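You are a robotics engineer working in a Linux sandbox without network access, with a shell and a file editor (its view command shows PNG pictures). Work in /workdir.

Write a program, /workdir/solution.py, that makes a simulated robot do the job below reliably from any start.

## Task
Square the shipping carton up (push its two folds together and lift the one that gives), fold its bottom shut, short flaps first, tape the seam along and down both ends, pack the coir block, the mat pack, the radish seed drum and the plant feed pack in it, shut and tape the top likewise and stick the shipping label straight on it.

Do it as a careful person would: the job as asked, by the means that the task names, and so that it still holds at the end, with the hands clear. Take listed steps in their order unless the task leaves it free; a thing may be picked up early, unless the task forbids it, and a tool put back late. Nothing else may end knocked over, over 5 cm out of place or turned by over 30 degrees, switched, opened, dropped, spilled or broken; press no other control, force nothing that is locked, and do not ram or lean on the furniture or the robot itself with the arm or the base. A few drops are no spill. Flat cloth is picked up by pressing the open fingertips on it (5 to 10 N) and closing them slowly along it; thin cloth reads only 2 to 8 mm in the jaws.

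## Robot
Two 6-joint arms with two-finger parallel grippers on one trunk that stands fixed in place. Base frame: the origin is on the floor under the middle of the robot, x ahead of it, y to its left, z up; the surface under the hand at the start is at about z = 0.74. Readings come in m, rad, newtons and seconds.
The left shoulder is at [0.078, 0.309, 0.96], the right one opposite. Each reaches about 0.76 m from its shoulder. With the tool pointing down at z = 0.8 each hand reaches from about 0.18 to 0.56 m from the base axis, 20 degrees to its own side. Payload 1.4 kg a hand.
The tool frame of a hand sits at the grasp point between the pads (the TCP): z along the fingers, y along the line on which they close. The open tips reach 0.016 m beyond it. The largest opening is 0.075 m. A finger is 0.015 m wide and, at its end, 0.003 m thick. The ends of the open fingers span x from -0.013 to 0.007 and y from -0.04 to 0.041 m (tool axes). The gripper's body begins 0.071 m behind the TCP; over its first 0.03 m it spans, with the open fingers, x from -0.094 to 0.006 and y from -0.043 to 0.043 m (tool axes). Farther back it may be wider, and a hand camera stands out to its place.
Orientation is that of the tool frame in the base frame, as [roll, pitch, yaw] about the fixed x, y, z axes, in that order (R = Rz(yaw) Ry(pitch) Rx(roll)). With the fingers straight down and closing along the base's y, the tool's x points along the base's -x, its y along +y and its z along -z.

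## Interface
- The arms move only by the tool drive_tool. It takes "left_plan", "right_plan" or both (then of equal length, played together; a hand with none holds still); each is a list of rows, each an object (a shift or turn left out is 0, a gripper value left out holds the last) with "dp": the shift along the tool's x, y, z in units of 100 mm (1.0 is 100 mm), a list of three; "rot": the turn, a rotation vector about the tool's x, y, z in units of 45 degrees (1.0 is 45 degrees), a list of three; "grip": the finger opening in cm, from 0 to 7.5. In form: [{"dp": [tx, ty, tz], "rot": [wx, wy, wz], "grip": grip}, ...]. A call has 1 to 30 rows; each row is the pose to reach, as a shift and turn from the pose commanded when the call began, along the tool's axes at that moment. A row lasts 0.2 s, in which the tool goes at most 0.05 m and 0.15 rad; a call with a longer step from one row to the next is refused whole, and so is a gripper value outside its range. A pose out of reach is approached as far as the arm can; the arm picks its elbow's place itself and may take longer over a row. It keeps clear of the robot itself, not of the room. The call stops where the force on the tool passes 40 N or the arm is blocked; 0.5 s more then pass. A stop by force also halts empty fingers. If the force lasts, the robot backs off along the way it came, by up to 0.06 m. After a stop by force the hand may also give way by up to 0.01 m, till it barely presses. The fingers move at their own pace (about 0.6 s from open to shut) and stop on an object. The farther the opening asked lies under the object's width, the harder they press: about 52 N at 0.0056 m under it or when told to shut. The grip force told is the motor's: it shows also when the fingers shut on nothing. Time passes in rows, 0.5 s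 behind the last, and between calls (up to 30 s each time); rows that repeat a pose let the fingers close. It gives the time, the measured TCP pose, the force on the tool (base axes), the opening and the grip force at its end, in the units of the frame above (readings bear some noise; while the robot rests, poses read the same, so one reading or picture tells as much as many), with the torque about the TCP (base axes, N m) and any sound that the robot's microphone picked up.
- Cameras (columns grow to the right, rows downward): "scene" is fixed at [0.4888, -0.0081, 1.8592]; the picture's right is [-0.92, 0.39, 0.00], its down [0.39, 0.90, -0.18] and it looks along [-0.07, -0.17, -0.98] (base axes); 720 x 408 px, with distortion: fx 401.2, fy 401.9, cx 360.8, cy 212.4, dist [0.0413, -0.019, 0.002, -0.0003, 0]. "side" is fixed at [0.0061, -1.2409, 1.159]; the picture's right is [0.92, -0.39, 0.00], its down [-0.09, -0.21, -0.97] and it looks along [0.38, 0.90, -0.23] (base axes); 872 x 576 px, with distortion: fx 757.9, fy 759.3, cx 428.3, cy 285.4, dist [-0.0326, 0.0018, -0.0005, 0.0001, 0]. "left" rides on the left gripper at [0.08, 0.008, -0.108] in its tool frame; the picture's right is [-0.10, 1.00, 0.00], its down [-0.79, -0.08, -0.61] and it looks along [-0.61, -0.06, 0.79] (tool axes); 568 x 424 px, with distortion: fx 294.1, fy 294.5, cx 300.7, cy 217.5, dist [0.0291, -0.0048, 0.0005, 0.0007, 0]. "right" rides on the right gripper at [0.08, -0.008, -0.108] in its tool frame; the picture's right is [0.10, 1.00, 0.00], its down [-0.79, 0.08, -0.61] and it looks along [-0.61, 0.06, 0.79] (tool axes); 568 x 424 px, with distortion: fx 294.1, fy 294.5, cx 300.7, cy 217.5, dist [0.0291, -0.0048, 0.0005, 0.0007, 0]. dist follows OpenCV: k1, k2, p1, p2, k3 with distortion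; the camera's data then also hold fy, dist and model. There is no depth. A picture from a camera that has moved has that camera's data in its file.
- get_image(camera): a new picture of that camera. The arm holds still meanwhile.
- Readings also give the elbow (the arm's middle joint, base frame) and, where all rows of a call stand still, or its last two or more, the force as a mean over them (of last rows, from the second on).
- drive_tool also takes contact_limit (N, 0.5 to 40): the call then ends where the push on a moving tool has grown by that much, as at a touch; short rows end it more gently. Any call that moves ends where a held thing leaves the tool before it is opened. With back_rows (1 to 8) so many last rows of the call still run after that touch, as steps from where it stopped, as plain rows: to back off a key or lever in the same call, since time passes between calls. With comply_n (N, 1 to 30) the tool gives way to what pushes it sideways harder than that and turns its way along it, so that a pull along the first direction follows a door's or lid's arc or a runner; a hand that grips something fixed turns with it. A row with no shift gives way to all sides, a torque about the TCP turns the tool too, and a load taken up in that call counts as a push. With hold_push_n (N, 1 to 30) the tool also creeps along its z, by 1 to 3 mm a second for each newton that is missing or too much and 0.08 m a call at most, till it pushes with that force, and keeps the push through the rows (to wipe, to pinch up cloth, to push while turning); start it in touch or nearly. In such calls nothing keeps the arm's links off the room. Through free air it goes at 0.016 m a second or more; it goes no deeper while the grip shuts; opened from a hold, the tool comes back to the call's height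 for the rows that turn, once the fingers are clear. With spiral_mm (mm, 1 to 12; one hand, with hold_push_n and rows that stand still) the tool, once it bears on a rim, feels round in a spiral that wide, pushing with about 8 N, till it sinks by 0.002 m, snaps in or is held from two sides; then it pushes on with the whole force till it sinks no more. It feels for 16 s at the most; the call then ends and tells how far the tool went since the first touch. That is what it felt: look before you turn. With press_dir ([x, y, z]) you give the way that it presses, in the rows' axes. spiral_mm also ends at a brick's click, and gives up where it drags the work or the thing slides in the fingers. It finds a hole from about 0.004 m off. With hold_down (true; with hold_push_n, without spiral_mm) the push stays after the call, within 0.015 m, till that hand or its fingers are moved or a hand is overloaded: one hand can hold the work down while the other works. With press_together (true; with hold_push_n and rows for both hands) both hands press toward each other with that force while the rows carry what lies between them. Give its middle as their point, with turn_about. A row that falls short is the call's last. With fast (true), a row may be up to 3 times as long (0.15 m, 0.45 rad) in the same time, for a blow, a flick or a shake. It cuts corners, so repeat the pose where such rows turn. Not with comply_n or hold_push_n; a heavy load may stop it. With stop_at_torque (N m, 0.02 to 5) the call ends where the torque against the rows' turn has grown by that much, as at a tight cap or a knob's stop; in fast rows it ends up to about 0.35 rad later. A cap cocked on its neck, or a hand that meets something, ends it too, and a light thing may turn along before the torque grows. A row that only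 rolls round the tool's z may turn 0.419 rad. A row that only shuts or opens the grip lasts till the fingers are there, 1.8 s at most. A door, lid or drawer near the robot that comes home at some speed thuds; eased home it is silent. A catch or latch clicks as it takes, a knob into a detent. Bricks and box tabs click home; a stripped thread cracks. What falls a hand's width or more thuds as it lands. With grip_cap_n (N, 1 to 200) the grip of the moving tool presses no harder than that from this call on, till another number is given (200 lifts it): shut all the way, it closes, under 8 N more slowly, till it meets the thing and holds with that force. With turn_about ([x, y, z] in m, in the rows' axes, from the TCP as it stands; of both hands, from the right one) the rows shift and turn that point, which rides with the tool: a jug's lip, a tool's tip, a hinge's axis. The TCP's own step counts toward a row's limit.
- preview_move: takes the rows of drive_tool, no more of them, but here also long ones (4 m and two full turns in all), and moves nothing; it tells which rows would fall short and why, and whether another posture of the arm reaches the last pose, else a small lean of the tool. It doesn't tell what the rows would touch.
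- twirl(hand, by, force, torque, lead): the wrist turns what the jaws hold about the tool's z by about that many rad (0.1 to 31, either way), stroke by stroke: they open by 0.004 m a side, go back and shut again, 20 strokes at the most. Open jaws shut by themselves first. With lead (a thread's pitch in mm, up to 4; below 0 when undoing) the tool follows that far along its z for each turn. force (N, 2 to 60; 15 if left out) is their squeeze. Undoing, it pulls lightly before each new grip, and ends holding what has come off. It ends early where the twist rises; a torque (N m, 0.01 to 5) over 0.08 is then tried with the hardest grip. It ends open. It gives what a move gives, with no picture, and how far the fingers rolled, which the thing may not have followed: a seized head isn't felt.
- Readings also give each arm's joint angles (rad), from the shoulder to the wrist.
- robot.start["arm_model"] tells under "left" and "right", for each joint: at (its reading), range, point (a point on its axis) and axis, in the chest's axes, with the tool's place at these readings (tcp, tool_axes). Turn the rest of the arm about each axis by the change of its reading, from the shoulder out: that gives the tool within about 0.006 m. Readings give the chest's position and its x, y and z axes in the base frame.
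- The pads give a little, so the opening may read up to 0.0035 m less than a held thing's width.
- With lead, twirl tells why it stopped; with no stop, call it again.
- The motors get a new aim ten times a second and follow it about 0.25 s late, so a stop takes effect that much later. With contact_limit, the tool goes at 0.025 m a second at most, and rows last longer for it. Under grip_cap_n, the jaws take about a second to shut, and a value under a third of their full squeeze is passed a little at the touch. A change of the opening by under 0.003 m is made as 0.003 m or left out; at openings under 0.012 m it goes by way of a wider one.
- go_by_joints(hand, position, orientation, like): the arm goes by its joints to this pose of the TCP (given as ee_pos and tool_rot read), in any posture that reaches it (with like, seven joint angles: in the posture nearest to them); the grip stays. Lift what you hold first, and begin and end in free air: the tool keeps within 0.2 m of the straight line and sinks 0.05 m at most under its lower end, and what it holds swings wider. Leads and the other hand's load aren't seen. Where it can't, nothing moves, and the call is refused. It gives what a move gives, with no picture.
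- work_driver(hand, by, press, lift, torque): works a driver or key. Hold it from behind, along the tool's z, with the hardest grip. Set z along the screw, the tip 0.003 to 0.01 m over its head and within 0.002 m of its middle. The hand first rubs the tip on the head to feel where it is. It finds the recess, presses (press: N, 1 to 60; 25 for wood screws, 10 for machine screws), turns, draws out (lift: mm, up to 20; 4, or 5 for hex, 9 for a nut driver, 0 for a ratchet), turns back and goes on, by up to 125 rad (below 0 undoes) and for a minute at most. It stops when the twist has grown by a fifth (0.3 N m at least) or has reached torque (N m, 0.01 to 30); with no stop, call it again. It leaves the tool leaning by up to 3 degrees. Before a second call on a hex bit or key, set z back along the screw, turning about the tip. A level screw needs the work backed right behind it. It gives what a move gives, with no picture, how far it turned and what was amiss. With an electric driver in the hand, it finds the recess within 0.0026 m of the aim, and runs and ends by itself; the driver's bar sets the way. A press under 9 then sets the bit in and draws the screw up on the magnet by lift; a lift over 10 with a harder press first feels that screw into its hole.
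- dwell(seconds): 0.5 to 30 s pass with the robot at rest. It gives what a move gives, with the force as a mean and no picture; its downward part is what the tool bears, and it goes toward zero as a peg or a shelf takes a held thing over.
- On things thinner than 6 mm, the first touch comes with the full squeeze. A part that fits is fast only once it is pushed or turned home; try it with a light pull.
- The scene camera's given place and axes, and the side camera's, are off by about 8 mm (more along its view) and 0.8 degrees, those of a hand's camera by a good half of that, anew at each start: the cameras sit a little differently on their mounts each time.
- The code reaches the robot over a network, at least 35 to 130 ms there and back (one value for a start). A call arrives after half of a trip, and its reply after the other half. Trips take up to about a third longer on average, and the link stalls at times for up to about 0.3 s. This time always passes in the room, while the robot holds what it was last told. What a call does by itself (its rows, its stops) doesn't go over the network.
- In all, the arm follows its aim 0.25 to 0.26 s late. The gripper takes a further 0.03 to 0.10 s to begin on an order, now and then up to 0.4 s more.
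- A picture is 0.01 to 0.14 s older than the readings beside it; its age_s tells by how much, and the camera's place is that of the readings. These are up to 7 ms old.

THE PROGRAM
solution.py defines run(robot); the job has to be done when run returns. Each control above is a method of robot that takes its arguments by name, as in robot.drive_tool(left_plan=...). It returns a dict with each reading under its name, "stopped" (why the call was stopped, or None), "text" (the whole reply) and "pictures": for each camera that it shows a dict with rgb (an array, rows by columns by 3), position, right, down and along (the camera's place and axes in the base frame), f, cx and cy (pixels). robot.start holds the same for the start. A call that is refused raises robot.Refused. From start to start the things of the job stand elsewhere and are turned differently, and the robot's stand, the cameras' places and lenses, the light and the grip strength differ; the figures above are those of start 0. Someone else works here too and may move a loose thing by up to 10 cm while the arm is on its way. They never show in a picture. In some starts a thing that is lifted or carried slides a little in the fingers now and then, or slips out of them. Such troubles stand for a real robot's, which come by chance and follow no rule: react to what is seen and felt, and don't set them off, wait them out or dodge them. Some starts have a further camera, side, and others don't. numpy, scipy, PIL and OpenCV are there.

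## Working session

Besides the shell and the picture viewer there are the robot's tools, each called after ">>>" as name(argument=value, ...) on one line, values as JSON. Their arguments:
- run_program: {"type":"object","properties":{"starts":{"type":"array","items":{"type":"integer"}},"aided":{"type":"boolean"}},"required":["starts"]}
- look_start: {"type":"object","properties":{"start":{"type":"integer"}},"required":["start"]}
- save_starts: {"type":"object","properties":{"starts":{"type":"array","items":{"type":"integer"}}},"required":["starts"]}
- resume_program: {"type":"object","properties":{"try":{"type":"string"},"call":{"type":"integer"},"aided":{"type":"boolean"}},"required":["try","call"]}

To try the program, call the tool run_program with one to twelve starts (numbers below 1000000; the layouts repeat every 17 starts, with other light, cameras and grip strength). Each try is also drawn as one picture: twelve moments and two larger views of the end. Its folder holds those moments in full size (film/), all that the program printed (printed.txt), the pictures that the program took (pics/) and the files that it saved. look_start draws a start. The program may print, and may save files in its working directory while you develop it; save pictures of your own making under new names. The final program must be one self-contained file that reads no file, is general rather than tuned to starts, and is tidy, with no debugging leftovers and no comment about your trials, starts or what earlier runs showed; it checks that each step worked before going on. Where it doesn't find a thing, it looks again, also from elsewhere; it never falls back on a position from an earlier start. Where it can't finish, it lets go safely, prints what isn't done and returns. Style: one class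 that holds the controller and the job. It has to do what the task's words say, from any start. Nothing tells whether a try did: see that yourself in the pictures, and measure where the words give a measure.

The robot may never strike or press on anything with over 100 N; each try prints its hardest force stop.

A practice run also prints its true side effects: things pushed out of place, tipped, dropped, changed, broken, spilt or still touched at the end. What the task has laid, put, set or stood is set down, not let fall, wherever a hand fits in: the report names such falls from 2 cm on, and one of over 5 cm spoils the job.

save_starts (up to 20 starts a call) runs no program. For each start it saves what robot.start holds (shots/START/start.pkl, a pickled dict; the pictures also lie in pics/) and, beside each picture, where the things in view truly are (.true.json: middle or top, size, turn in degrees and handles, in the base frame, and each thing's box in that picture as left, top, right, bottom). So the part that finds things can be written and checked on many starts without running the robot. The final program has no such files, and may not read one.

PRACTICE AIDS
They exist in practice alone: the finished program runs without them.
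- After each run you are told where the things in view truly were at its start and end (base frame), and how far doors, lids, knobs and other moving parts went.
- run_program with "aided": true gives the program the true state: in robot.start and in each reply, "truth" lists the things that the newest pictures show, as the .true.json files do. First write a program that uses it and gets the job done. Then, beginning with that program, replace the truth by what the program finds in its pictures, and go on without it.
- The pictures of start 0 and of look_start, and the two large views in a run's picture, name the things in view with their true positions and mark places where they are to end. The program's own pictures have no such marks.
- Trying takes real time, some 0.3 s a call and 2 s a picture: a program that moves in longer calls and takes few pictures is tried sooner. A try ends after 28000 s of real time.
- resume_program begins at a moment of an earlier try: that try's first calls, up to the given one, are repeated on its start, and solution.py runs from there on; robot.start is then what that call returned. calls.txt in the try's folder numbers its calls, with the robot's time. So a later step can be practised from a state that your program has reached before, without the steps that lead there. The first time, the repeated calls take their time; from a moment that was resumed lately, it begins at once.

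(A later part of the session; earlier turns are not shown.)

View /workdir/v/a.png

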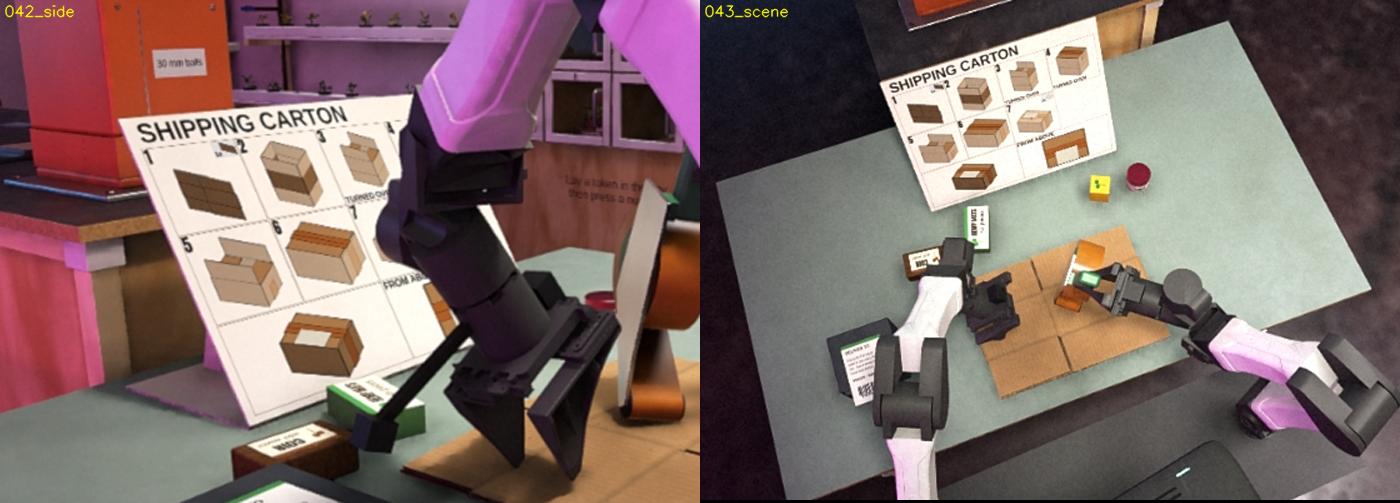

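```bash
mkdir -p /workdir/src /workdir/old; cd /workdir; mv an?.py e?.py fitk*.py gun.py old/; cp base.py ctl.py col.py dry.py mk rs old/
cat > src/00_geometry.py <<'E'
"""Squares, tapes, packs and labels a shipping carton with two soft arms.

Lengths are in metres, forces in newtons, joint angles in radians and all other angles in degrees.
"""
from collections import namedtuple
from itertools import product
from types import SimpleNamespace as Record

import cv2
import numpy as np
from scipy.spatial.transform import Rotation

# ---------------------------------------------------------------- geometry

DEG = np.pi / 180
X, Y, Z = EYE = np.eye(3)
ZERO = np.zeros(3)
DOWN = np.diag([-1.0, 1.0, -1.0])
Box = namedtuple("Box", "centre half axes")
Way = namedtuple("Way", "p R grip push", defaults=(None, ZERO))


class Trouble(Exception):
    """A step cannot be done or did not work."""


def vec(*values):
    return np.array(values, float)


def norm(v):
    return np.linalg.norm(v, axis=-1)


def unit(v):
    return np.asarray(v, float) / np.maximum(norm(v), 1e-12)[..., None]


def sin(angle):
    return np.sin(np.asarray(angle) * DEG)


def cos(angle):
    return np.cos(np.asarray(angle) * DEG)


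def wrap(angle, period=360):
    return (angle + period / 2) % period - period / 2


def heading(v):
    return np.arctan2(v[..., 1], v[..., 0]) / DEG


def rot(axis, angle):
    """Rotation matrices about a unit axis, one for each angle."""
    c, s = cos(angle)[..., None, None], sin(angle)[..., None, None]
    x, y, z = axis
    return c * EYE + s * np.array([[0, -z, y], [z, 0, -x], [-y, x, 0]]) + (1 - c) * np.outer(axis, axis)


def spin(rotvec):
    return cv2.Rodrigues(np.asarray(rotvec, float))[0]


def unspin(R):
    return Rotation.from_matrix(R).as_rotvec()


def apply(R, v):
    return (R @ np.asarray(v, float)[..., None])[..., 0]


def grid(*axes):
    """All combinations of the given values, as one flat array for each axis."""
    return [a.ravel() for a in np.meshgrid(*axes, indexing="ij")]


def placed(boxes, origin, R):
    return [Box(origin + R @ b.centre, b.half, R @ b.axes) for b in boxes]


def box_distance(points, box):
    d = np.abs((points - box.centre) @ box.axes) - box.half
    return norm(np.maximum(d, 0)) + np.minimum(d.max(-1), 0)


def ball_gap(a, b):
    """Least gap between two sets of balls, each given as rows of x, y, z, radius."""
    square = (a[..., :, None, :3] ** 2).sum(-1) + (b[..., None, :, :3] ** 2).sum(-1)
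    square = square - 2 * a[..., :3] @ np.swapaxes(b[..., :3], -1, -2)
    return (np.sqrt(np.maximum(square, 0)) - a[..., :, None, 3] - b[..., None, :, 3]).min((-1, -2))


# ---------------------------------------------------------------- the arms

SIDE = {"left": 1, "right": -1}
OTHER = {"left": "right", "right": "left"}
Q_LOW = vec(-2.583, -1.535, 0.035, -1.535, 0.035, -2.059)
Q_HIGH = vec(3.019, 2.059, 3.054, 1.535, 3.106, 2.059)
STIFFNESS = vec(80, 80, 80, 10, 10, 10)
FRICTION_LAG = vec(0.48, 1.48, 1.05, 1.3, 1.0, 0.87) * DEG
UPPER_ARM, FOREARM, WRIST, HAND = 0.264, vec(-0.06, 0, 0.245), 0.074, vec(0.044, 0, 0.166)
TIP = vec(-0.002, 0, 0.016)
ROBOT_BODY = [Box(vec(0.045, 0, 0.848), vec(0.12, 0.42, 0.02), EYE),
              Box(vec(-0.02, 0, 1.1), vec(0.05, 0.05, 0.6), EYE),
              Box(vec(0.065, 0.3, 0.93), vec(0.05, 0.05, 0.065), EYE),
              Box(vec(0.065, -0.3, 0.93), vec(0.05, 0.05, 0.065), EYE)]


def arm_foot(hand):
    return vec(0.06, 0.3 * SIDE[hand], 0.96)


def links(q, hand):
    """Origin and axes of upper arm, forearm, wrist and tool."""
    a, side = np.moveaxis(np.asarray(q), -1, 0) / DEG, SIDE[hand]
    turret = rot(Z, -side * a[0])
    upper = turret @ rot(Y, a[1])
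    fore = upper @ rot(Y, a[2])
    wrist = fore @ rot(Y, a[3])
    tool = wrist @ rot(X, side * (90 - a[4])) @ rot(Z, -side * a[5])
    shoulder = arm_foot(hand) + 0.02 * turret[..., 0]
    elbow = shoulder + UPPER_ARM * upper[..., 2]
    knuckle = elbow + fore @ FOREARM
    return [(shoulder, upper), (elbow, fore), (knuckle, wrist), (knuckle + WRIST * wrist[..., 2] + tool @ HAND, tool)]


def forward(q, hand):
    return links(q, hand)[-1]


def inverse(p, R, hand):
    """Joint angles for tool poses, and the room left to the nearest limit (below 0: out of reach)."""
    side = SIDE[hand]
    w = p - R @ HAND - arm_foot(hand)
    azimuth = np.arctan2(w[..., 1], w[..., 0])
    local = rot(Z, -azimuth / DEG) @ R
    sway = np.arcsin(np.clip(-local[..., 1, 2], -1, 1))
    pitch = (np.arctan2(local[..., 0, 2], local[..., 2, 2]) + 0.5) % (2 * np.pi) - 0.5
    rest = rot(X, -sway / DEG) @ rot(Y, -pitch / DEG) @ local
    out = np.hypot(w[..., 0], w[..., 1]) - 0.02 - WRIST * np.sin(pitch)
    up = w[..., 2] - WRIST * np.cos(pitch)
    span, fore = np.hypot(out, up), norm(FOREARM)
    bend = np.arccos(np.clip((span ** 2 - UPPER_ARM ** 2 - fore ** 2) / (2 * UPPER_ARM * fore), -1, 1))
    shoulder = np.arctan2(out, up) - np.arctan2(fore * np.sin(bend), UPPER_ARM + fore * np.cos(bend))
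    elbow = bend + np.arctan2(-FOREARM[0], FOREARM[2])
    q = np.stack([-side * azimuth, shoulder, elbow, pitch - shoulder - elbow, np.pi / 2 - side * sway,
                  -side * np.arctan2(rest[..., 1, 0], rest[..., 0, 0])], -1)
    return q, np.minimum(np.minimum(q - Q_LOW, Q_HIGH - q).min(-1), 10 * (UPPER_ARM + fore - span))


def joint_torques(q, hand, point, force):
    """What the joints must give for a force at a point that is given in the tool's axes."""
    (shoulder, upper), (elbow, _), (knuckle, wrist), (p, tool) = links(q, hand)
    side, across, hub = SIDE[hand], upper[:, 1], knuckle + WRIST * wrist[:, 2]
    axes = np.array([-side * Z, across, across, across, -side * wrist[:, 0], -side * tool[:, 2]])
    pivots = np.array([arm_foot(hand), shoulder, elbow, knuckle, hub, hub])
    return np.cross(axes, p + tool @ point - pivots) @ force


def true_forward(q, hand, error):
    """Tool pose of an arm whose joint zeros (6), foot place (3) and foot turn (3) are off by error."""
    p, R = forward(q + error[:6], hand)
    tilt, foot = spin(error[9:12]), arm_foot(hand)
    return foot + error[6:9] + (p - foot) @ tilt.T, tilt @ R


def true_inverse(p, R, hand, error):
    tilt, foot = spin(error[9:12]), arm_foot(hand)
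    q, room = inverse(foot + (p - foot - error[6:9]) @ tilt, tilt.T @ R, hand)
    q = q - error[:6]
    return q, np.minimum(room, np.minimum(q - Q_LOW, Q_HIGH - q).min(-1))


def link_balls(hand, grip):
    """Balls that fill the four links, each in its own axes; the fingers come last."""
    line, gap = np.linspace, grip / 2
    tool = [line((-0.044, 0, -0.172, 0.032), (-0.044, 0, -0.112, 0.032), 3),
            line((0.01, 0, -0.128, 0.007), (0.06, 0, -0.128, 0.007), 3), [(0.09, 0.008 * SIDE[hand], -0.124, 0.016)]]
    tool += [line((-0.08, y, -0.085, 0.016), (-0.008, y, -0.085, 0.016), 4) for y in (-0.028, 0.028)]
    for s in (-1, 1):
        tool += [line((-0.005, s * (gap + 0.011), -0.06, 0.013), (-0.08, s * (gap + 0.011), -0.06, 0.013), 3),
                 line((-0.002, s * (gap + 0.007), -0.035, 0.009), (-0.04, s * (gap + 0.007), -0.037, 0.009), 2)]
    for s in (-1, 1):
        tool += [[(0.001, s * (gap + 0.004), -0.012, 0.006), (-0.02, s * (gap + 0.004), -0.012, 0.006),
                  (-0.002, s * (gap + 0.002), 0.011, 0.005)]]
    return [line((0, 0, 0.09, 0.042), (0, 0, 0.264, 0.046), 5),
            line((-0.06, 0, 0.02, 0.036), (-0.06, 0, 0.2, 0.032), 6),
            vec((0, -0.012, 0, 0.036), (0, 0.012, 0, 0.036), (-0.045, 0, 0.035, 0.026), (-0.068, 0, WRIST, 0.036)),
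            np.vstack(tool)]


FINGER_BALLS = 6
E
cat > /tmp/a.py <<'E'
exec(open('/workdir/src/00_geometry.py').read())
import pickle,re,collections,time
P=pickle.load(open('runs/012_start5/prev.pkl','rb'))
G={'left':0.075,'right':0.0}
def balls(q,h,g): return np.concatenate([np.c_[o+B[:,:3]@R.T,B[:,3]] for (o,R),B in zip(links(q,h),link_balls(h,g))])
res=collections.defaultdict(list)
for L,t in P[:130]:
    h=list(L)[0]; m=re.search(r'\(row (\d+): the arm would meet the robot.s body; short by ([0-9.]+)',t)
    k=int(m.group(1))-1; sh=float(m.group(2))
    if k<9: continue
    p,R=L[h][k]; d=unit(L[h][k][0]-L[h][k-1][0]); p=p-d*sh
    q=inverse(p,R,h)[0]; assert norm(forward(q,h)[0]-p)<1e-9
    B=balls(q,h,G[h])[5:]; dd=np.min([box_distance(B[:,:3],b)-B[:,3] for b in ROBOT_BODY],0)
    res[dd.argmin()+5].append(round(dd.min()*1000))
for k in sorted(res): print(k,np.vstack(link_balls('left',0))[k].round(3),sorted(res[k])[::max(1,len(res[k])//8)])
E
python3 /tmp/a.py
```

```text
11 [ 0.    -0.012  0.     0.036] [-3]
14 [-0.068  0.     0.074  0.036] [-50, -8]
15 [-0.044  0.    -0.172  0.032] [-11, -11, -3, -2]
16 [-0.044  0.    -0.142  0.032] [-13]
20 [ 0.06   0.    -0.128  0.007] [19]
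21 [ 0.09   0.008 -0.124  0.016] [-17, -12, -10, -9, -8, -6, -4, -3, -2]
22 [-0.08  -0.028 -0.085  0.016] [-4, 1]
25 [-0.008 -0.028 -0.085  0.016] [-2]
26 [-0.08   0.028 -0.085  0.016] [-7, -6, -5, -4, -3, -3, -3, -1]
28 [-0.032  0.028 -0.085  0.016] [-11]
29 [-0.008  0.028 -0.085  0.016] [-10, -6, -4, -1]
30 [-0.005 -0.011 -0.06   0.013] [-1, 2, 3, 4]
31 [-0.042 -0.011 -0.06   0.013] [9]
32 [-0.08  -0.011 -0.06   0.013] [-6, -3, -2, 0, 5, 6, 7]
33 [-0.002 -0.007 -0.035  0.009] [-7, -6, -3, -3, -1, 1]
34 [-0.04  -0.007 -0.037  0.009] [-3, -2]
35 [-0.005  0.011 -0.06   0.013] [-1, 0]
37 [-0.08   0.011 -0.06   0.013] [-6, 2, 5]
38 [-0.002  0.007 -0.035  0.009] [-2, 0, 0, 1, 3]
39 [-0.04   0.007 -0.037  0.009] [1]
40 [ 0.001 -0.004 -0.012  0.006] [-6, -4, -2, 0, 1, 2, 2, 3]
42 [-0.002 -0.002  0.011  0.005] [-8, -7, -2, -1, -1, 0, 2, 3]
43 [ 0.001  0.004 -0.012  0.006] [-7, -3, -2, -2, -1, -1, 2, 2]
44 [-0.02   0.004 -0.012  0.006] [-8, -6, -5, -3, 1]
45 [-0.002  0.002  0.011  0.005] [-8, -7, -2, -1, 1, 13, 22]
```

```bash
cd /workdir; cat > src/30_control.py <<'E'


# ---------------------------------------------------------------- the robot and its job

class Packer:
    """The controller of both arms, and the job."""

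    def __init__(self, robot):
        self.robot = robot
        self.reading = robot.start
        self.arms = {}
        for hand in SIDE:
            self.arms[hand] = Record(
                q=self.joints(hand), command=self.read_pose(hand), in_step=True, lag=FRICTION_LAG.copy(),
                slack=np.zeros(6), bias=np.zeros(6), error=np.zeros(12), grip=robot.start[hand + "_finger_gap"],
                push=ZERO, contact=TIP, weight=0.0, weight_at=ZERO, held=np.zeros((0, 4)))
        self.table_z = 0.74
        self.things = {}
        self.mounts = {camera: np.zeros(6) for camera in ("left", "right", "scene")}

    # ------------------------------------------------------------ readings

    def read_pose(self, hand):
        R = Rotation.from_euler("xyz", self.reading[hand + "_tool_rot"]).as_matrix()
        return np.array(self.reading[hand + "_ee_pos"], float), R

    def joints(self, hand):
        return inverse(*self.read_pose(hand), hand)[0]

    def pose(self, hand):
        """Where the tool is."""
        return Way(*true_forward(self.joints(hand), hand, self.arms[hand].error))

    def aim(self, hand):
        """Where the tool was last told to be."""
        arm = self.arms[hand]
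        return Way(*true_forward(arm.q, hand, arm.error), arm.grip, arm.push)

    def gap(self, hand):
        return self.reading[hand + "_finger_gap"]

    # ------------------------------------------------------------ motion

    def spring_offset(self, hand, q, push):
        """How far the soft joints must be driven past q to bear the load and give the push."""
        arm = self.arms[hand]
        torque = joint_torques(q, hand, arm.weight_at, arm.weight * Z) if arm.weight else 0
        return (torque + (joint_torques(q, hand, arm.contact, push) if np.any(push) else 0)) / STIFFNESS

    def move(self, speed=0.12, joints=False, hold=0, **ways):
        """Moves one or both hands through their ways, in straight lines or by the joints."""
        ways = {hand: way if isinstance(way, list) else [way] for hand, way in ways.items()}
        legs = max(map(len, ways.values()))
        for hand, given in ways.items():
            ways[hand] = [self.aim(hand)]
            for way in given + given[-1:] * (legs - len(given)):
                ways[hand].append(way if way.grip is not None else way._replace(grip=ways[hand][-1].grip))

        def state(hand, at):
            leg, error = min(int(at), legs - 1), self.arms[hand].error
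            (a, b), part = ways[hand][leg:leg + 2], at - leg
            if joints:
                q, room = true_inverse(b.p, b.R, hand, error)
                first = true_inverse(a.p, a.R, hand, error)[0] if leg else self.arms[hand].q
                q = first + part * (q - first)
            else:
                q, room = true_inverse(a.p + part * (b.p - a.p), a.R @ spin(part * unspin(a.R.T @ b.R)), hand, error)
            if room < -0.03:
                raise Trouble(f"the {hand} hand cannot reach that far")
            return q, a.grip + part * (b.grip - a.grip), a.push + part * (b.push - a.push)

        marks, spans = np.linspace(0, legs, 4 * legs + 1), 0.01
        for hand in ways:
            q = np.array([q + self.spring_offset(hand, q, push) / 2 for q, _, push in (state(hand, m) for m in marks)])
            p, R = forward(q, hand)
            turns = np.maximum(norm(unspin(np.swapaxes(R[:-1], 1, 2) @ R[1:])), np.abs(np.diff(q, axis=0)).max(1) / 1.5)
            spans = np.maximum(spans, np.maximum(norm(np.diff(p, axis=0)) / speed, turns / min(0.62, 0.2 + 3 * speed)))
        times = np.r_[0, np.cumsum(spans)]
        pace = np.r_[0.6, np.ones(max(0, int(np.ceil(times[-1] / 0.2 - 1.6)))), 0.7, 0.3, np.zeros(hold)]
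        steps = np.interp(np.cumsum(pace) / pace.sum() * times[-1], times, marks)
        self.play({hand: [state(hand, at) for at in steps] for hand in ways})

    def play(self, states, **options):
        """Drives through rows of (joint angles, grip, push), leading each joint by its friction."""
        paths = {hand: [] for hand in states}
        for row in zip(*states.values()):
            ends, cuts = {}, 1
            for hand, (q, grip, push) in zip(states, row):
                arm = self.arms[hand]
                arm.slack = np.clip(arm.slack + np.clip((q - arm.q) / (0.15 * DEG), -1.2, 1.2), -1, 1)
                arm.bias = arm.bias * np.exp(-np.abs(q - arm.q).max() / 0.3)
                lead = q + arm.slack * arm.lag + arm.bias + self.spring_offset(hand, q, push)
                p, R = forward(np.clip(lead, Q_LOW + vec(0, 0, 0.3, 0, 0, 0) + 0.01, Q_HIGH - 0.01), hand)
                p0, R0 = (paths[hand] or [arm.command])[-1][:2]
                turn = unspin(R0.T @ R)
                ends[hand] = p0, R0, p - p0, turn, None if grip == arm.grip and not options else grip
                cuts = max(cuts, int(max(norm(p - p0) / 0.049, norm(turn) / 0.146)) + 1)
                arm.q, arm.grip, arm.push = q, grip, push
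            for hand, (p, R, shift, turn, grip) in ends.items():
                paths[hand] += [(p + shift * k / cuts, R @ spin(turn * k / cuts), grip) for k in range(1, cuts + 1)]
        count = max(map(len, paths.values()))
        for chunk in np.array_split(np.arange(count), -(-count // 30)):
            self.send({hand: [path[k] for k in chunk] for hand, path in paths.items()}, options)

    def send(self, paths, options):
        plans = {}
        for hand, path in paths.items():
            p0, R0 = self.arms[hand].command
            plans[hand + "_plan"] = [
                {"dp": (R0.T @ (p - p0) * 10).tolist(), "rot": (unspin(R0.T @ R) / (45 * DEG)).tolist(),
                 **({} if grip is None else {"grip": float(np.clip(100 * grip, 0, 7.5))})} for p, R, grip in path]
        self.reading = self.robot.drive_tool(**plans, **options)
        fault = self.reading["stopped"] or next((key for key in self.reading if "out of reach" in key), None)
        for hand, path in paths.items():
            arm = self.arms[hand]
            arm.command = path[-1][:2]
            if fault:
                arm.command, arm.q, arm.in_step = self.read_pose(hand), self.joints(hand), False
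                arm.slack, arm.bias, arm.push = np.zeros(6), np.zeros(6), ZERO
        if fault:
            raise Trouble(f"a move was cut short: {fault}")

    def resync(self, hand):
        """After a stop, makes the robot's commanded pose a known one again. Needs free air."""
        arm = self.arms[hand]
        p, R = forward(arm.q, hand)
        try:
            self.reading = self.robot.go_by_joints(hand=hand, position=p.tolist(), like=np.insert(arm.q, 2, 0).tolist(),
                                                   orientation=Rotation.from_matrix(R).as_euler("xyz").tolist())
        except self.robot.Refused:
            return
        arm.command, arm.in_step = (p, R), not self.reading["stopped"]

    def settle(self, *hands):
        """Takes out what the joints of free hands still lag behind."""
        for hand in hands:
            arm = self.arms[hand]
            miss = arm.q - self.joints(hand)
            way = np.sign(miss) * (np.abs(miss) > 0.12 * DEG)
            arm.bias = arm.bias + np.abs(way) * (miss + way * arm.lag * 0 )
        self.play({hand: [(self.arms[hand].q, self.arms[hand].grip, self.arms[hand].push)] * 2 for hand in hands})

    def shift(self, hand, by, speed=0.12, push=ZERO, grip=None):
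        aim = self.aim(hand)
        self.move(speed, **{hand: Way(aim.p + by, aim.R, grip, push)})

    def set_grip(self, hand, opening, force=200):
        arm = self.arms[hand]
        self.play({hand: [(arm.q, opening, arm.push)]}, grip_cap_n=force)

    # ------------------------------------------------------------ planning

    def balls(self, hand, q=None, grip=None):
        """Balls that fill an arm and what it holds; those of the fingers and of the held thing come last."""
        arm = self.arms[hand]
        local = link_balls(hand, arm.grip if grip is None else grip)
        local[-1] = np.vstack([local[-1], arm.held])
        parts = []
        for (origin, R), part in zip(links((arm.q if q is None else q) + arm.error[:6], hand), local):
            centres = origin[..., None, :] + part[:, :3] @ np.swapaxes(R, -1, -2)
            centres = arm_foot(hand) + arm.error[6:9] + (centres - arm_foot(hand)) @ spin(arm.error[9:12]).T
            parts.append(np.concatenate([centres, np.broadcast_to(part[:, 3:], centres[..., :1].shape)], -1))
        return np.concatenate(parts, -2)

    def clearance(self, hand, balls, touch=(), ignore=(), extra=()):
        """Gap to the surroundings. The fingers and what they hold may meet the things named in touch."""
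        centres, radii = balls[..., :3], balls[..., 3]
        blunt = balls.shape[-2] - FINGER_BALLS - len(self.arms[hand].held)
        gaps = [(centres[..., 2] - radii - self.table_z)[..., :blunt if "table" in touch else None].min(-1) + 0.005]
        gaps += [(box_distance(centres[..., 5:, :], box) - radii[..., 5:]).min(-1) - 0.005 for box in ROBOT_BODY]
        solids = [(box, name in touch) for name, thing in self.things.items() if name not in ignore
                  for box in solid(thing)] + [(box, True) for box in extra]
        for box, touched in solids:
            some = slice(5, blunt if touched else None)
            gaps.append((box_distance(centres[..., some, :], box) - radii[..., some]).min(-1))
        if "arm" not in ignore:
            gaps.append(ball_gap(balls, self.balls(OTHER[hand])) - 0.01)
        return np.min(gaps, 0)

    def rate(self, hand, p, R, grip=0.0, cost=0.0, touch=(), ignore=(), extra=None, ample=0.03):
        """Costs of candidate runs of tool poses (candidates by steps); extra holds further boxes for each step."""
        p, R = np.broadcast_to(p, R.shape[:-1]), R
        q, room = true_inverse(p, R, hand, self.arms[hand].error)
        room = room.min(1) - (np.abs(np.diff(q, axis=1)).max((1, 2), initial=0) > 1.5)
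        cost = cost + 4 * np.maximum(1 - room / 0.3, 0) ** 2
        keep = np.flatnonzero(room > 0.03)
        if not len(keep):
            raise Trouble(f"no pose of the {hand} hand reaches there")
        keep = keep[np.argsort(cost[keep])[:600]]
        balls = self.balls(hand, q[keep], grip)
        if extra is None:
            gap = self.clearance(hand, balls, touch, ignore).min(1)
        else:
            gap = np.min([self.clearance(hand, balls[:, k], touch, ignore, more) for k, more in enumerate(extra)], 0)
        cost = cost[keep] + 6 * np.maximum(1 - gap / ample, 0) ** 2
        return [Record(index=keep[k], cost=cost[k], gap=gap[k], room=room[keep[k]], balls=balls[k],
                       ways=[Way(*pose) for pose in zip(p[keep[k]], R[keep[k]])]) for k in np.argsort(cost)[:60]]

    @staticmethod
    def pair(left, right):
        """The best two of the rated runs for both hands at once."""
        best = (np.inf,)
        for a, b in sorted(product(left, right), key=lambda two: two[0].cost + two[1].cost):
            if a.cost + b.cost >= best[0]:
                break
            gap = ball_gap(a.balls[:, 5:], b.balls[:, 5:]).min()
            best = min(best, (a.cost + b.cost + 8 * max(1 - gap / 0.05, 0) ** 2, gap, a, b), key=lambda x: x[0])
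        return Record(cost=best[0], gap=best[1], left=best[2], right=best[3])

    def route(self, hand, goal, grip):
        """Joint angles on a clear way to the goal."""
        start = self.arms[hand].q
        ends = self.clearance(hand, self.balls(hand, np.array([start, goal]), grip))

        def clear(a, b, want):
            q = np.linspace(a, b, 3 + int(np.abs(b - a).max(initial=0) / 0.1), axis=-2)
            need = np.minimum(*(gap - 0.004 + 0.04 * norm(q - end) for gap, end in zip(ends, (start, goal))))
            return (self.clearance(hand, self.balls(hand, q, grip)) > np.minimum(need, want)).all(-1)

        def length(a, b):
            return norm((a - b) * vec(1, 1, 1, 0.7, 0.7, 0.7))

        random = np.random.default_rng(0)
        for want, spread in ((0.03, 0.3), (0.025, 0.6), (0.01, 0.5)):
            if clear(start, goal, want):
                return [goal]
            vias = start + random.uniform(-0.2, 1.2, (400, 1)).clip(0, 1) * (goal - start)
            vias = np.clip(vias + spread * random.normal(vec(0, -0.7, 0, 0, 0, 0), 0.8, (400, 6)), Q_LOW + 0.1, Q_HIGH - 0.1)
            p = forward(vias, hand)[0]
            vias = vias[(vias[:, 2] > 0.6) & (p[:, 0] > 0.05) & (p[:, 0] < 0.7) & (np.abs(p[:, 1]) < 0.68) & (p[:, 2] < 1.35)
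                        & (norm(inverse(*forward(vias, hand), hand)[0] - vias) < 0.01)]
            vias = vias[self.clearance(hand, self.balls(hand, vias, grip)) > want]
            vias = vias[np.argsort(length(start, vias) + length(vias, goal))][:100]
            outs, ins = [], []
            for some in np.array_split(vias, 10) if len(vias) >= 10 else []:
                out, back = clear(start, some, want), clear(some, goal, want)
                if (out & back).any():
                    return [some[out & back][0], goal]
                outs, ins = outs + list(some[out]), ins + list(some[back])
            for a, b in sorted(product(outs, ins), key=lambda v: length(start, v[0]) + length(*v) + length(v[1], goal))[:80]:
                if clear(a, b, want):
                    return [a, b, goal]
        raise Trouble(f"no clear way for the {hand} hand")

    def travel(self, **goals):
        """Brings one hand, or one after the other, through free air to a pose."""
        for hand, goal in goals.items():
            arm = self.arms[hand]
            q, room = true_inverse(goal.p, goal.R, hand, arm.error)
            if room < 0:
                raise Trouble(f"the {hand} hand cannot reach that far")
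            if not arm.in_step:
                self.resync(hand)
            route = self.route(hand, q, max(self.gap(hand), goal.grip or 0))
            ways = [Way(*true_forward(via, hand, arm.error)) for via in route[:-1]] + [goal]
            self.move(0.21, joints=True, **{hand: ways})

    def stow(self, *hands, outward=75):
        """Folds arms away to their sides."""
        for hand in hands:
            q = vec(-outward * DEG, -0.35, 2.0, 0.9, np.pi / 2, 0)
            self.travel(**{hand: Way(*true_forward(q, hand, self.arms[hand].error))})
E
```

```text
(no output)
```

```bash
cd /workdir; python3 - <<'E'
s=open('src/30_control.py').read()
s=s.replace("""            arm.bias = arm.bias + np.abs(way) * (miss + way * arm.lag * 0 )
""","""            arm.bias = arm.bias + miss * (way * arm.slack > 0.9)
            arm.slack = np.where(way != 0, way, arm.slack)
""")
open('src/30_control.py','w').write(s)
E
cat > /tmp/a.py <<'E'
exec(open('/workdir/src/00_geometry.py').read())
import pickle,glob,collections
acc=collections.defaultdict(list)
for f in glob.glob('runs/*start5/rec.pkl'):
  for cmd,r in pickle.load(open(f,'rb')):
    T={t['name'].replace('shipping carton ',''):t for t in r.get('truth',[])}
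    b=T.get('shipping carton'); w=T.get('left wall') or T.get('right wall')
    if not b or not w or b['tilt']>0: continue
    k='flat' if w['now']<3 else 'sq' if 80<w['now']<100 else None
    if not k: continue
    for n,t in T.items():
        if 'pivot' in t and 'top' not in n or n=='inside':
            f=lambda x:(np.array(x)-[*b['centre'][:2],0.744])@rot(Z,b['yaw'])
            acc[k,n].append(np.r_[f(t.get('pivot',t.get('top'))),f(t.get('centre',t.get('top'))),w['now']/1000])
for k in sorted(acc): print(k,len(acc[k]),(np.mean(acc[k],0)*1000).round(1).tolist())
E
python3 /tmp/a.py; ./mont.py v/a.png 2 750 runs/013_start5/pics/028_left.png:0,40,300,200 runs/013_start5/pics/028_left.png:268,20,568,180 runs/010_start5/pics/049_side.png:200,200,560,420 runs/002_start0/pics/016_right.png:80,0,500,260
```

```text
('flat', 'back bottom flap') 88 [149.9, -51.6, 11.0, 149.3, -89.8, 11.0, 2.0]
('flat', 'back wall') 94 [254.4, -1.1, 9.0, 150.1, -0.8, 11.0, 2.0]
('flat', 'front bottom flap') 34 [-0.3, -50.9, 2.0, -0.4, -89.0, 2.0, 2.0]
('flat', 'inside') 94 [-0.4, -45.0, 78.1, -0.4, -45.0, 78.1, 2.0]
('flat', 'left bottom flap') 71 [-30.4, -47.0, 8.0, -30.8, -85.1, 8.0, 2.0]
('flat', 'left wall') 70 [45.0, -0.4, 9.0, -30.1, -0.0, 8.0, 2.0]
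('flat', 'right bottom flap') 60 [179.8, -47.7, 4.0, 179.2, -85.8, 4.0, 2.0]
('flat', 'right wall') 64 [105.1, -0.4, 3.0, 180.2, -0.8, 4.0, 2.0]
('sq', 'back bottom flap') 9 [9.9, -51.0, 154.3, 9.4, -88.8, 154.4, 86.3]
('sq', 'back wall') 9 [114.8, -0.7, 152.3, 9.9, -0.5, 154.3, 86.3]
('sq', 'front bottom flap') 2 [0.0, -50.5, 2.0, 0.4, -88.8, 2.0, 81.2]
('sq', 'inside') 9 [0.1, -44.4, 78.1, 0.1, -44.4, 78.1, 86.3]
('sq', 'left bottom flap') 9 [-102.1, -46.7, 78.3, -101.2, -84.7, 78.3, 86.3]
('sq', 'left wall') 9 [-95.3, 0.3, 152.7, -101.8, -0.1, 78.3, 86.3]
('sq', 'right bottom flap') 9 [111.8, -47.0, 77.7, 111.6, -85.2, 77.7, 86.3]
('sq', 'right wall') 9 [105.0, -0.3, 3.1, 111.7, -0.5, 78.3, 86.3]
```

View /workdir/v/a.png

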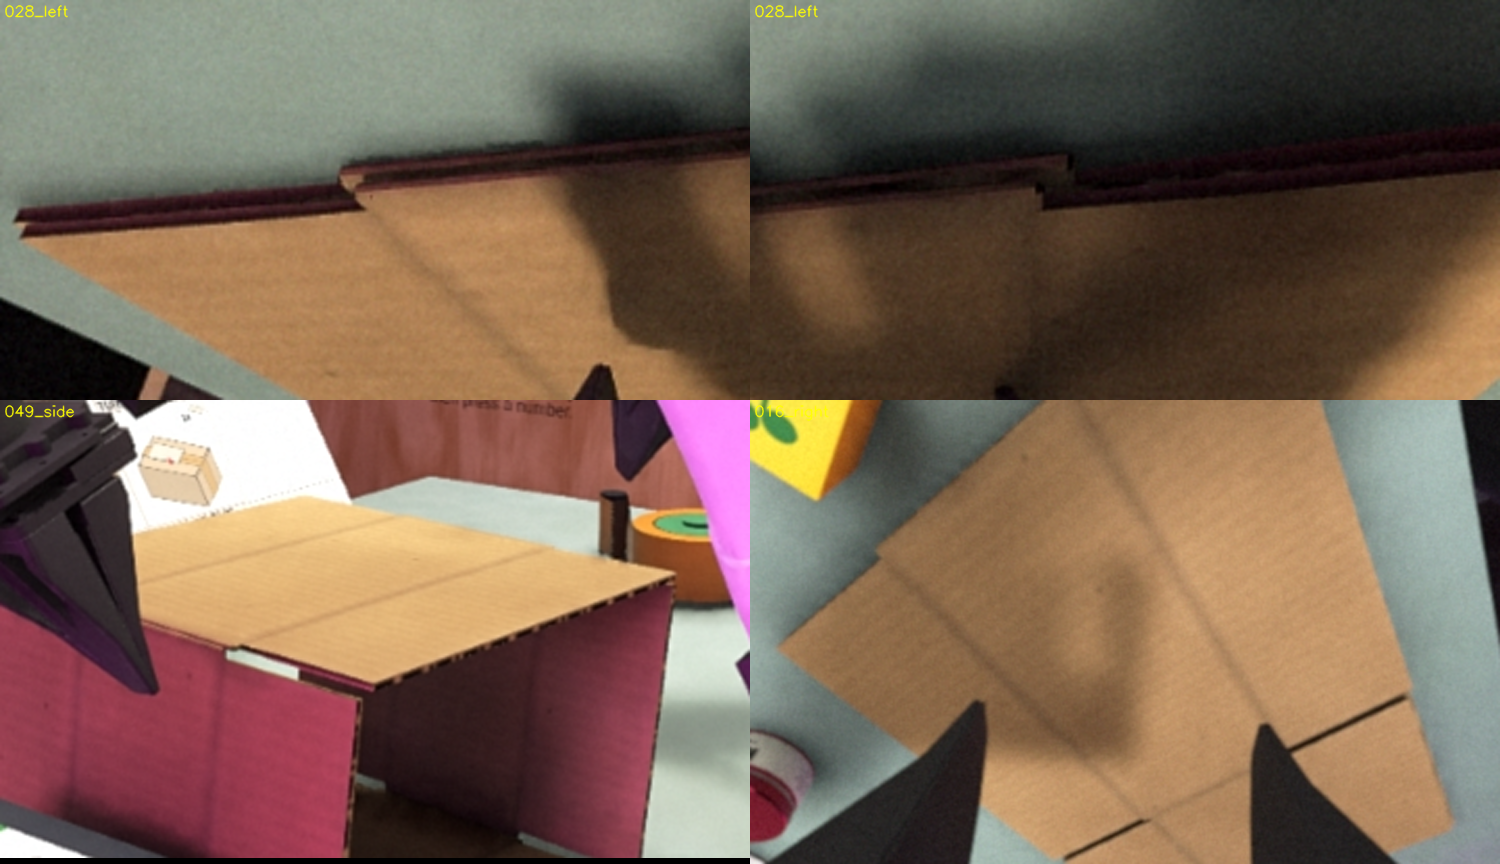

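```bash
cd /workdir; cat > src/10_shapes.py <<'E'


# ---------------------------------------------------------------- the things

LENGTH, WIDTH, HEIGHT, CARD, FLAP = 0.21, 0.15, 0.101, 0.0035, 0.0765
WALLS = ("front", "right", "back", "left")
GOODS = {"coir block": vec(0.085, 0.052, 0.032), "mat pack": vec(0.095, 0.05, 0.028),
         "radish seed drum": vec(0.05, 0.05, 0.044), "plant feed pack": vec(0.04, 0.04, 0.042)}
ROLL, ROLLER, ROLLER_RADIUS = vec(0.125, 0.026, 0), vec(0.234, -0.034, 0), 0.012


def carton_plates(carton):
    """Walls and flaps in the carton's axes: x along the seam, y from bottom to top, z from front to back.

    Each plate has its x along the crease, its y toward the top and its z outward.
    """
    lean = WIDTH * vec(cos(carton.angle), 0, sin(carton.angle))
    corners = np.array([ZERO, LENGTH * X, LENGTH * X + lean, lean]) - (LENGTH * X + lean) / 2
    plates = {}
    for k, wall in enumerate(WALLS):
        a, b = corners[k], corners[(k + 1) % 4]
        axes = np.column_stack([unit(a - b), Y, np.cross(unit(a - b), Y)])
        middle, half = (a + b) / 2 + CARD / 2 * axes[:, 2], vec(norm(a - b) / 2, HEIGHT / 2 - 0.004 * (k % 2), CARD / 2)
        plates[wall] = Box(middle, half, axes)
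        for end in (-1, 1):
            folded = axes @ rot(X, -end * carton.flaps.get((wall, end), 0))
            plates[wall, end] = Box(middle + end * (half[1] * Y + FLAP / 2 * folded[:, 1]),
                                    vec(half[0] - 0.005 * (k % 2), FLAP / 2, CARD / 2), folded)
    return plates


def solid(thing):
    """Boxes that fill a thing. A carton has its origin in its middle, the gun in its handle, the rest on the table."""
    if thing.kind == "carton":
        boxes = carton_plates(thing).values()
        if thing.angle < 5:
            boxes = [Box(ZERO, vec((LENGTH + WIDTH) / 2, HEIGHT / 2 + FLAP, 0.006), EYE)]
    elif thing.kind == "gun":
        boxes = [Box(ZERO, vec(0.061, 0.011, 0.017), EYE), Box(ROLL, vec(0.05, 0.05, 0.029), EYE),
                 Box(vec(0.2, -0.02, 0), vec(0.048, 0.018, 0.029), rot(Z, -25))]
    elif thing.kind == "leaflet":
        boxes = [Box(vec(0.095, 0, 0.132), vec(0.163, 0.21, 0.004), rot(Y, -55)),
                 Box(vec(0.12, 0, 0.04), vec(0.075, 0.21, 0.04), EYE)]
    elif thing.kind == "feeder":
        boxes = [Box(0.0375 * Z, vec(0.06, 0.06, 0.0375), EYE), Box(vec(-0.07, 0, 0.075), vec(0.014, 0.038, 0.001), EYE)]
    else:
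        boxes = [Box(GOODS[thing.kind][2] / 2 * Z, GOODS[thing.kind] / 2, EYE)]
    return placed(boxes, thing.p, thing.R)


def changed(thing, **changes):
    return Record(**{**vars(thing), **changes})
E
cat > src/20_vision.py <<'E'


# ---------------------------------------------------------------- pictures

def project(view, points):
    """Pixels of points; those behind the camera or far outside its field land outside the picture."""
    local = (points - view.p) @ view.R
    x, y = np.moveaxis(np.clip(local[..., :2] / np.maximum(local[..., 2:], 1e-3), -1.6, 1.6), -1, 0)
    (k1, k2, p1, p2, k3), r2 = view.dist, x * x + y * y
    near = np.minimum(r2, 2.0)
    gain = 1 + near * (k1 + near * (k2 + near * k3))
    bent = np.stack([x * gain + 2 * p1 * x * y + p2 * (r2 + 2 * x * x),
                     y * gain + 2 * p2 * x * y + p1 * (r2 + 2 * y * y)], -1)
    return bent * np.diag(view.K)[:2] + view.K[:2, 2]


def rays(view, pixels):
    flat = cv2.undistortPoints(np.asarray(pixels, float).reshape(-1, 1, 2), view.K, view.dist).reshape(-1, 2)
    return np.c_[flat, np.ones(len(flat))] @ view.R.T


def on_level(view, pixels, z):
    along = rays(view, pixels)
    return view.p + along * ((z - view.p[2]) / np.minimum(along[:, 2:], -0.02))


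def sample(image, pixels):
    """Values of an image at any array of pixels; zero outside it."""
    flat = np.asarray(pixels, np.float32).reshape(-1, 2)
    rows = np.pad(flat, ((0, 256 - len(flat) % 256), (0, 0))).reshape(-1, 256, 2)
    values = cv2.remap(image, rows, None, cv2.INTER_LINEAR).reshape((-1,) + image.shape[2:])
    return values[:len(flat)].reshape(np.shape(pixels)[:-1] + image.shape[2:])


def gripper_outline(grip):
    """Corners of the convex parts of a gripper that its own camera sees, in the tool's axes."""
    parts = [vec(*product((0.008, -0.06), (-0.05, 0.05), (-0.069, -0.125)))]
    for s in (-1, 1):
        a, b, c = s * grip / 2, s * (grip / 2 + 0.003), s * (grip / 2 + 0.027)
        parts.append(vec((0.006, a, 0.017), (0.006, b, 0.017), (-0.012, a, 0.017),
                         *product((0.008, -0.094), (a, c), (-0.062, -0.085))))
    return parts
E
cat > src/40_look.py <<'E'

    # ------------------------------------------------------------ looking

    def look(self, camera):
        return self.view(camera, self.robot.get_image(camera=camera)["pictures"][camera])

    def view(self, camera, picture):
        """A picture with its camera's data and a mask of the pixels that the robot does not hide."""
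        view = Record(camera=camera, rgb=np.ascontiguousarray(picture["rgb"], np.uint8),
                      K=vec((picture["f"], 0, picture["cx"]), (0, picture.get("fy", picture["f"]), picture["cy"]), Z),
                      dist=np.array(picture.get("dist", np.zeros(5)), float), p=np.array(picture["position"], float),
                      R=spin(unspin(np.column_stack([picture["right"], picture["down"], picture["along"]]))))
        view.given = view.p, view.R
        if camera in SIDE:
            if camera not in self.lenses:
                p, R = self.read_pose(camera)
                self.lenses[camera] = changed(view, rgb=view.rgb[..., 0] * 0, p=R.T @ (view.p - p), R=R.T @ view.R)
            R = view.R @ self.lenses[camera].R.T
            view.q = inverse(view.p - R @ self.lenses[camera].p, R, camera)[0]
        self.locate(view)
        hidden = np.zeros(view.rgb.shape[:2], np.uint8)
        if camera in SIDE:
            p, R = true_forward(view.q, camera, self.arms[camera].error)
            for part in gripper_outline(self.gap(camera)):
                cv2.fillConvexPoly(hidden, cv2.convexHull(project(view, p + part @ R.T).astype(np.int32)), 1)
            hidden = cv2.dilate(hidden, np.ones((15, 15) if self.mounts[camera].any() else (35, 35), np.uint8))
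        for hand in set(SIDE) - {camera}:
            balls = self.balls(hand, self.joints(hand), self.gap(hand))
            for pixel, depth, radius in zip(project(view, balls[:, :3]), (balls[:, :3] - view.p) @ view.R[:, 2], balls[:, 3]):
                if depth > 0.06:
                    cv2.circle(hidden, pixel.astype(int).tolist(), int(view.K[0, 0] * (radius + 0.01) / depth), 1, -1)
        view.open = np.pad(1 - hidden[3:-3, 3:-3], 3)
        return view

    def locate(self, view, error=None, mount=None):
        """Sets a view's camera where the calibration says that it is."""
        mount = self.mounts[view.camera] if mount is None else mount
        p, R = view.given
        if view.camera in SIDE:
            lens = self.lenses[view.camera]
            p, R = true_forward(view.q, view.camera, self.arms[view.camera].error if error is None else error)
            p, R = p + R @ lens.p, R @ lens.R
        view.p, view.R = p + R @ mount[:3], R @ spin(mount[3:])
        return view

    def survey_poses(self, hand, count):
        """Varied postures from which a hand's camera sees the flat carton; the first shows the most of it."""
        carton, lens, random = self.things["carton"], self.lenses[hand], np.random.default_rng(1)
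        yaw, tilt, roll, distance, along, across = random.uniform((-180, 0, -180, 0.17, -0.1, -0.06),
                                                                  (180, 50, 180, 0.42, 0.1, 0.06), (6000, 6)).T
        sight = rot(Z, yaw) @ rot(Y, -tilt) @ DOWN @ rot(Z, roll)
        R = sight @ rot(Y, 22)
        p = carton.p + np.c_[along, across] @ carton.R.T[:2] - distance[:, None] * sight[..., 2] - R @ lens.p
        q, room = true_inverse(p, R, hand, self.arms[hand].error)
        rim = vec(*[(a, b, 0) for a in (-0.18, 0.18) for b in (-0.1, 0, 0.1)],
                  *[(a, b, 0) for b in (-0.125, 0.125) for a in (-0.14, 0, 0.14)]) @ carton.R.T + carton.p
        column, row = np.moveaxis(project(lens, (rim - p[:, None]) @ R) - lens.K[:2, 2], -1, 0)
        seen = (np.abs(column + 15) < 250) & (row > -190) & (row < np.minimum(np.abs(column + 15) * 1.5 - 80, 90))
        keep = np.flatnonzero((room > 0.15) & (seen.reshape(-1, 4, 3).any(2).sum(1) >= 3))[:700]
        keep = keep[self.clearance(hand, self.balls(hand, q[keep], 0)) > 0.055]
        if len(keep) < count:
            raise Trouble("the carton cannot be looked at")
        chosen = [keep[np.argmax(seen[keep].sum(1) - tilt[keep] / 30 - np.abs(q[keep, 5]))]]
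        apart = norm((q[:, None][keep] - q[keep]) * vec(2, 2, 2, 1.2, 1.2, 0.8))
        while len(chosen) < count:
            chosen.append(keep[apart[np.searchsorted(keep, chosen)].min(0).argmax()])
        tour = [chosen.pop(0)]
        while chosen:
            chosen.sort(key=lambda k: np.abs(q[k] - q[tour[-1]]).max())
            tour.append(chosen.pop(0))
        return [Way(p[k], R[k], 0.0) for k in tour]
E
sed -i 's/^        self.mounts = {camera.*/&\n        self.lenses = {}\n        self.first_views = [self.view(camera, robot.start["pictures"][camera]) for camera in self.mounts]/' src/30_control.py
cat > dev.py <<'E'


# ======== DEV ========
import pickle, time, traceback, zlib
LOG = None
def log(*a):
    global LOG
    if LOG is None: LOG = open('log.txt', 'w')
    print(*[np.round(x, 3).tolist() if isinstance(x, (np.ndarray, float)) else x for x in a], file=LOG, flush=True)
class Spy:
    def __init__(s, robot): s.r = robot; s.n = 0; s.T = {}; s.start = robot.start; s.Refused = robot.Refused; s.rec = []; s.now = {}; s.take(robot.start); s.fake = type(robot).__name__ == 'Fake'
    def take(s, r):
        s.now = {t['name'].replace('shipping carton ', ''): t for t in r.get('truth') or []}; s.T.update(s.now)
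    def __getattr__(s, k):
        def f(**kw):
            s.n += 1; r = getattr(s.r, k)(**kw); s.take(r); return r
        return f
class Dev(Packer):
    def send(s, paths, options):
        try: super().send(paths, options)
        finally:
            l = s.reading; o = ''
            for h in paths:
                a, b = s.pose(h), s.aim(h); i = lambda v: ','.join(str(int(round(x))) for x in v)
                o += f" {h[0].upper()} {i(a.p * 1000)} e{i((a.p - b.p) * 1000)} r{norm(unspin(a.R @ b.R.T)) / DEG:.0f} F{i(l[h + '_ft_force'])} g{1000 * s.gap(h):.0f}"
                A = s.arms[h]; s.robot.rec.append((s.robot.n, h, A.q, s.joints(h), A.slack, A.bias, A.lag.copy(), A.weight, A.push))
            log(f" {s.robot.n} {l['clock']:.0f}s{o}")
            for k, v in l.items():
                if not (k.startswith(('left_', 'right_', 'chest')) or k in ('text', 'clock', 'pictures', 'truth', 'arm_model') or 'joints allow' in k or v is None): log('    !', k, ':', v)
            s.box()
    def box(s):
        T = s.robot.now; f = lambda k: '%d' % T[k]['now'] if k in T else '.'
        o = ' '.join(e[0] + ':' + ','.join(f(f'{w} {e} flap') for w in ('left', 'right', 'front', 'back')) for e in ('bottom', 'top')) + ' w' + f('left wall' if 'left wall' in T else 'right wall')
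        b = T.get('shipping carton')
        if b: o += f" {b['centre']} y{b['yaw']:.0f} t{b['tilt']}"
        if T and o != getattr(s, '_o', None): log('      box', o)
        s._o = o
    def look(s, camera):
        v = super().look(camera); s.keep(v); return v
    def keep(s, v):
        if not s.robot.fake: open(f'view{s.robot.n:04d}_{v.camera}.pk', 'wb').write(zlib.compress(pickle.dumps((v, s.state())), 1))
    def pic(s, *cs):
        for c in cs:
            try: s.robot.get_image(camera=c)
            except s.robot.Refused: pass
        s.box()
    def state(s): return {k: v for k, v in vars(s).items() if k not in ('robot', 'first_views', 'reading')} | {'reading': {k: v for k, v in s.reading.items() if k.startswith(('left_', 'right_', 'clock'))}}
    def mark(s, name):
        log('==', name, s.robot.n); open(f'mark_{name}.pk', 'wb').write(zlib.compress(pickle.dumps((s.robot.n, name, s.state(), s.robot.T))))
    def truth(s, *only):
        T = s.robot.T
        for n, k in [('green tape gun', 'gun'), ('label feeder', 'feeder'), ('leaflet', 'leaflet')] + [(g, g) for g in GOODS]:
            if n not in T or only and k not in only: continue
            t = T[n]; R = rot(Z, t['yaw'] + 90 * (k in ('feeder', 'leaflet'))); p = vec(*t['centre'][:2], t['foot_top_z'][0])
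            s.things[k] = Record(kind=k, p=vec(*t['handles'][0]) if k == 'gun' else p - R @ vec(0.0965 * (k == 'leaflet'), 0, 0), R=R)
    def true_carton(s):
        """least-squares carton pose from the parts that truth lists"""
        T = s.robot.now; w = T.get('left wall') or T.get('right wall')
        c = Record(kind='carton', angle=w['now'] if w else 180 - T['back wall']['now'] if 'back wall' in T else 2, flaps={}); names = {w: w + ' wall' for w in WALLS} | {'front': 'shipping carton'}
        for w, (e, n) in product(WALLS, ((-1, 'bottom'), (1, 'top'))):
            names[w, e] = f'{w} {n} flap'
            if names[w, e] in T: c.flaps[w, e] = T[names[w, e]]['now']
        P = carton_plates(c); a, b = map(np.array, zip(*[(P[k].centre, T[n]['centre']) for k, n in names.items() if n in T]))
        c.R = Rotation.align_vectors(b - b.mean(0), a - a.mean(0))[0].as_matrix(); c.p = b.mean(0) - c.R @ a.mean(0)
        return c
def run(robot):
    t0 = time.time(); spy = Spy(robot)
    if 'STATE' in globals():
        s = Dev.__new__(Dev); spy.n, s.begin, st, T = pickle.loads(zlib.decompress(STATE)); st.pop('begin', 0); vars(s).update(st); s.robot = spy; spy.T = T | ({} if spy.fake else spy.T)
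        if spy.fake:
            for h in SIDE: robot.setp(h, *s.arms[h].command); robot.st[h + '_finger_gap'] = s.gap(h)
    else:
        s = Dev(spy); s.begin = None
        for v in s.first_views: s.keep(v)
    try: job(s)
    except Exception as e:
        if spy.fake: raise
        log('EXC', repr(e), [f.name + ':%d' % f.lineno for f in traceback.extract_tb(e.__traceback__)]); s.pic('side', 'scene')
    finally:
        pickle.dump(spy.rec, open('rec.pkl', 'wb')); log('real', round(time.time() - t0), 'cpu', round(time.process_time()))
E
cat > dry.py <<'E'
#!/usr/bin/env python3
"""dry.py [start] : runs solution.py on a purely kinematic stand-in"""
import sys,os,runpy,pickle,json,glob
exec(open('/workdir/src/00_geometry.py').read())
class Fake:
    class Refused(Exception): pass
    def __init__(s,n):
        s.start=pickle.load(open(f'/workdir/shots/{n}/start.pkl','rb'))
        s.start['truth']=sum([json.load(open(f))['things'] for f in glob.glob(f'/workdir/shots/{n}/pics/*.true.json')],[])
        s.st=dict(s.start); s.calls=0
    def setp(s,h,p,R):
        s.st[h+'_ee_pos']=list(p); s.st[h+'_tool_rot']=list(Rotation.from_matrix(R).as_euler('xyz'))
    def drive_tool(s,left_plan=None,right_plan=None,**kw):
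        s.calls+=1
        for h,pl in (('left',left_plan),('right',right_plan)):
            if not pl: continue
            p=np.array(s.st[h+'_ee_pos']); R=Rotation.from_euler('xyz',s.st[h+'_tool_rot']).as_matrix(); a=np.zeros(3); B=np.eye(3)
            for r in pl:
                a1=np.array(r.get('dp',[0,0,0]))/10; B1=spin(np.array(r.get('rot',[0,0,0]))*np.pi/4)
                if np.linalg.norm(a1-a)>0.05 or np.linalg.norm(unspin(B.T@B1))>0.15: raise s.Refused('step')
                a,B=a1,B1
                if 'grip' in r: s.st[h+'_finger_gap']=r['grip']/100
            s.setp(h,p+R@a,R@B)
        s.st['clock']=round(s.st['clock']+0.5+0.2*len(left_plan or right_plan),1)
        return dict(s.st)
    def go_by_joints(s,hand,position,orientation,like=None):
        s.setp(hand,np.array(position),Rotation.from_euler('xyz',orientation).as_matrix()); return dict(s.st)
    def dwell(s,seconds): return dict(s.st)
    def get_image(s,camera): return {'pictures':s.start['pictures'],'stopped':None,'truth':s.start['truth']}
os.makedirs('/tmp/dry',exist_ok=True); os.chdir('/tmp/dry')
for n in sys.argv[1].split(','):
    f=Fake(int(n)); runpy.run_path('/workdir/solution.py')['run'](f); print('dry ok',n,f.calls,f.st['clock'],open('log.txt').read().split('\n')[-2])
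E
cat > mk <<'E'
#!/bin/bash
# mk STARTS|- job files : builds the dev solution.py and dry-runs it
cd /workdir; cat src/[0-8]*.py > lib.py; cat lib.py dev.py ${@:2} > solution.py; [ $1 = - ] && python3 -m py_compile solution.py || ./dry.py $1 2>&1 | tail -${TAIL:-6}
E
cat > rs <<'E'
#!/usr/bin/env python3
# rs RUN MARK : writes st.py (state for a resume) and tells the call number
import sys,pickle,glob,zlib
d=glob.glob(f'/workdir/runs/{sys.argv[1]}*')[0]; b=open(f'{d}/mark_{sys.argv[2]}.pk','rb').read()
open('/workdir/st.py','w').write(f'STATE={b!r}\n'); print(d,'call',pickle.loads(zlib.decompress(b))[0])
E
cat > j1.py <<'E'
def job(s):
    s.truth(); s.table_z=0.745
    s.stow('left','right'); s.look('scene'); s.truth(); c=s.things['carton']=s.true_carton(); s.table_z=s.robot.T['shipping carton']['foot_top_z'][0]
    s.mark('seen')
    for h in SIDE:
        for w in s.survey_poses(h,10): s.travel(**{h:w}); s.look(h); s.truth()
        s.stow(h)
    s.look('scene'); s.mark('end')
E
./mk 5,8,2,11 j1.py
```

```text
dry ok 5 26 85.6 real 1 cpu 1
dry ok 8 25 78.3 real 0 cpu 2
dry ok 2 24 77.8 real 0 cpu 2
dry ok 11 27 79.1 real 0 cpu 2
```

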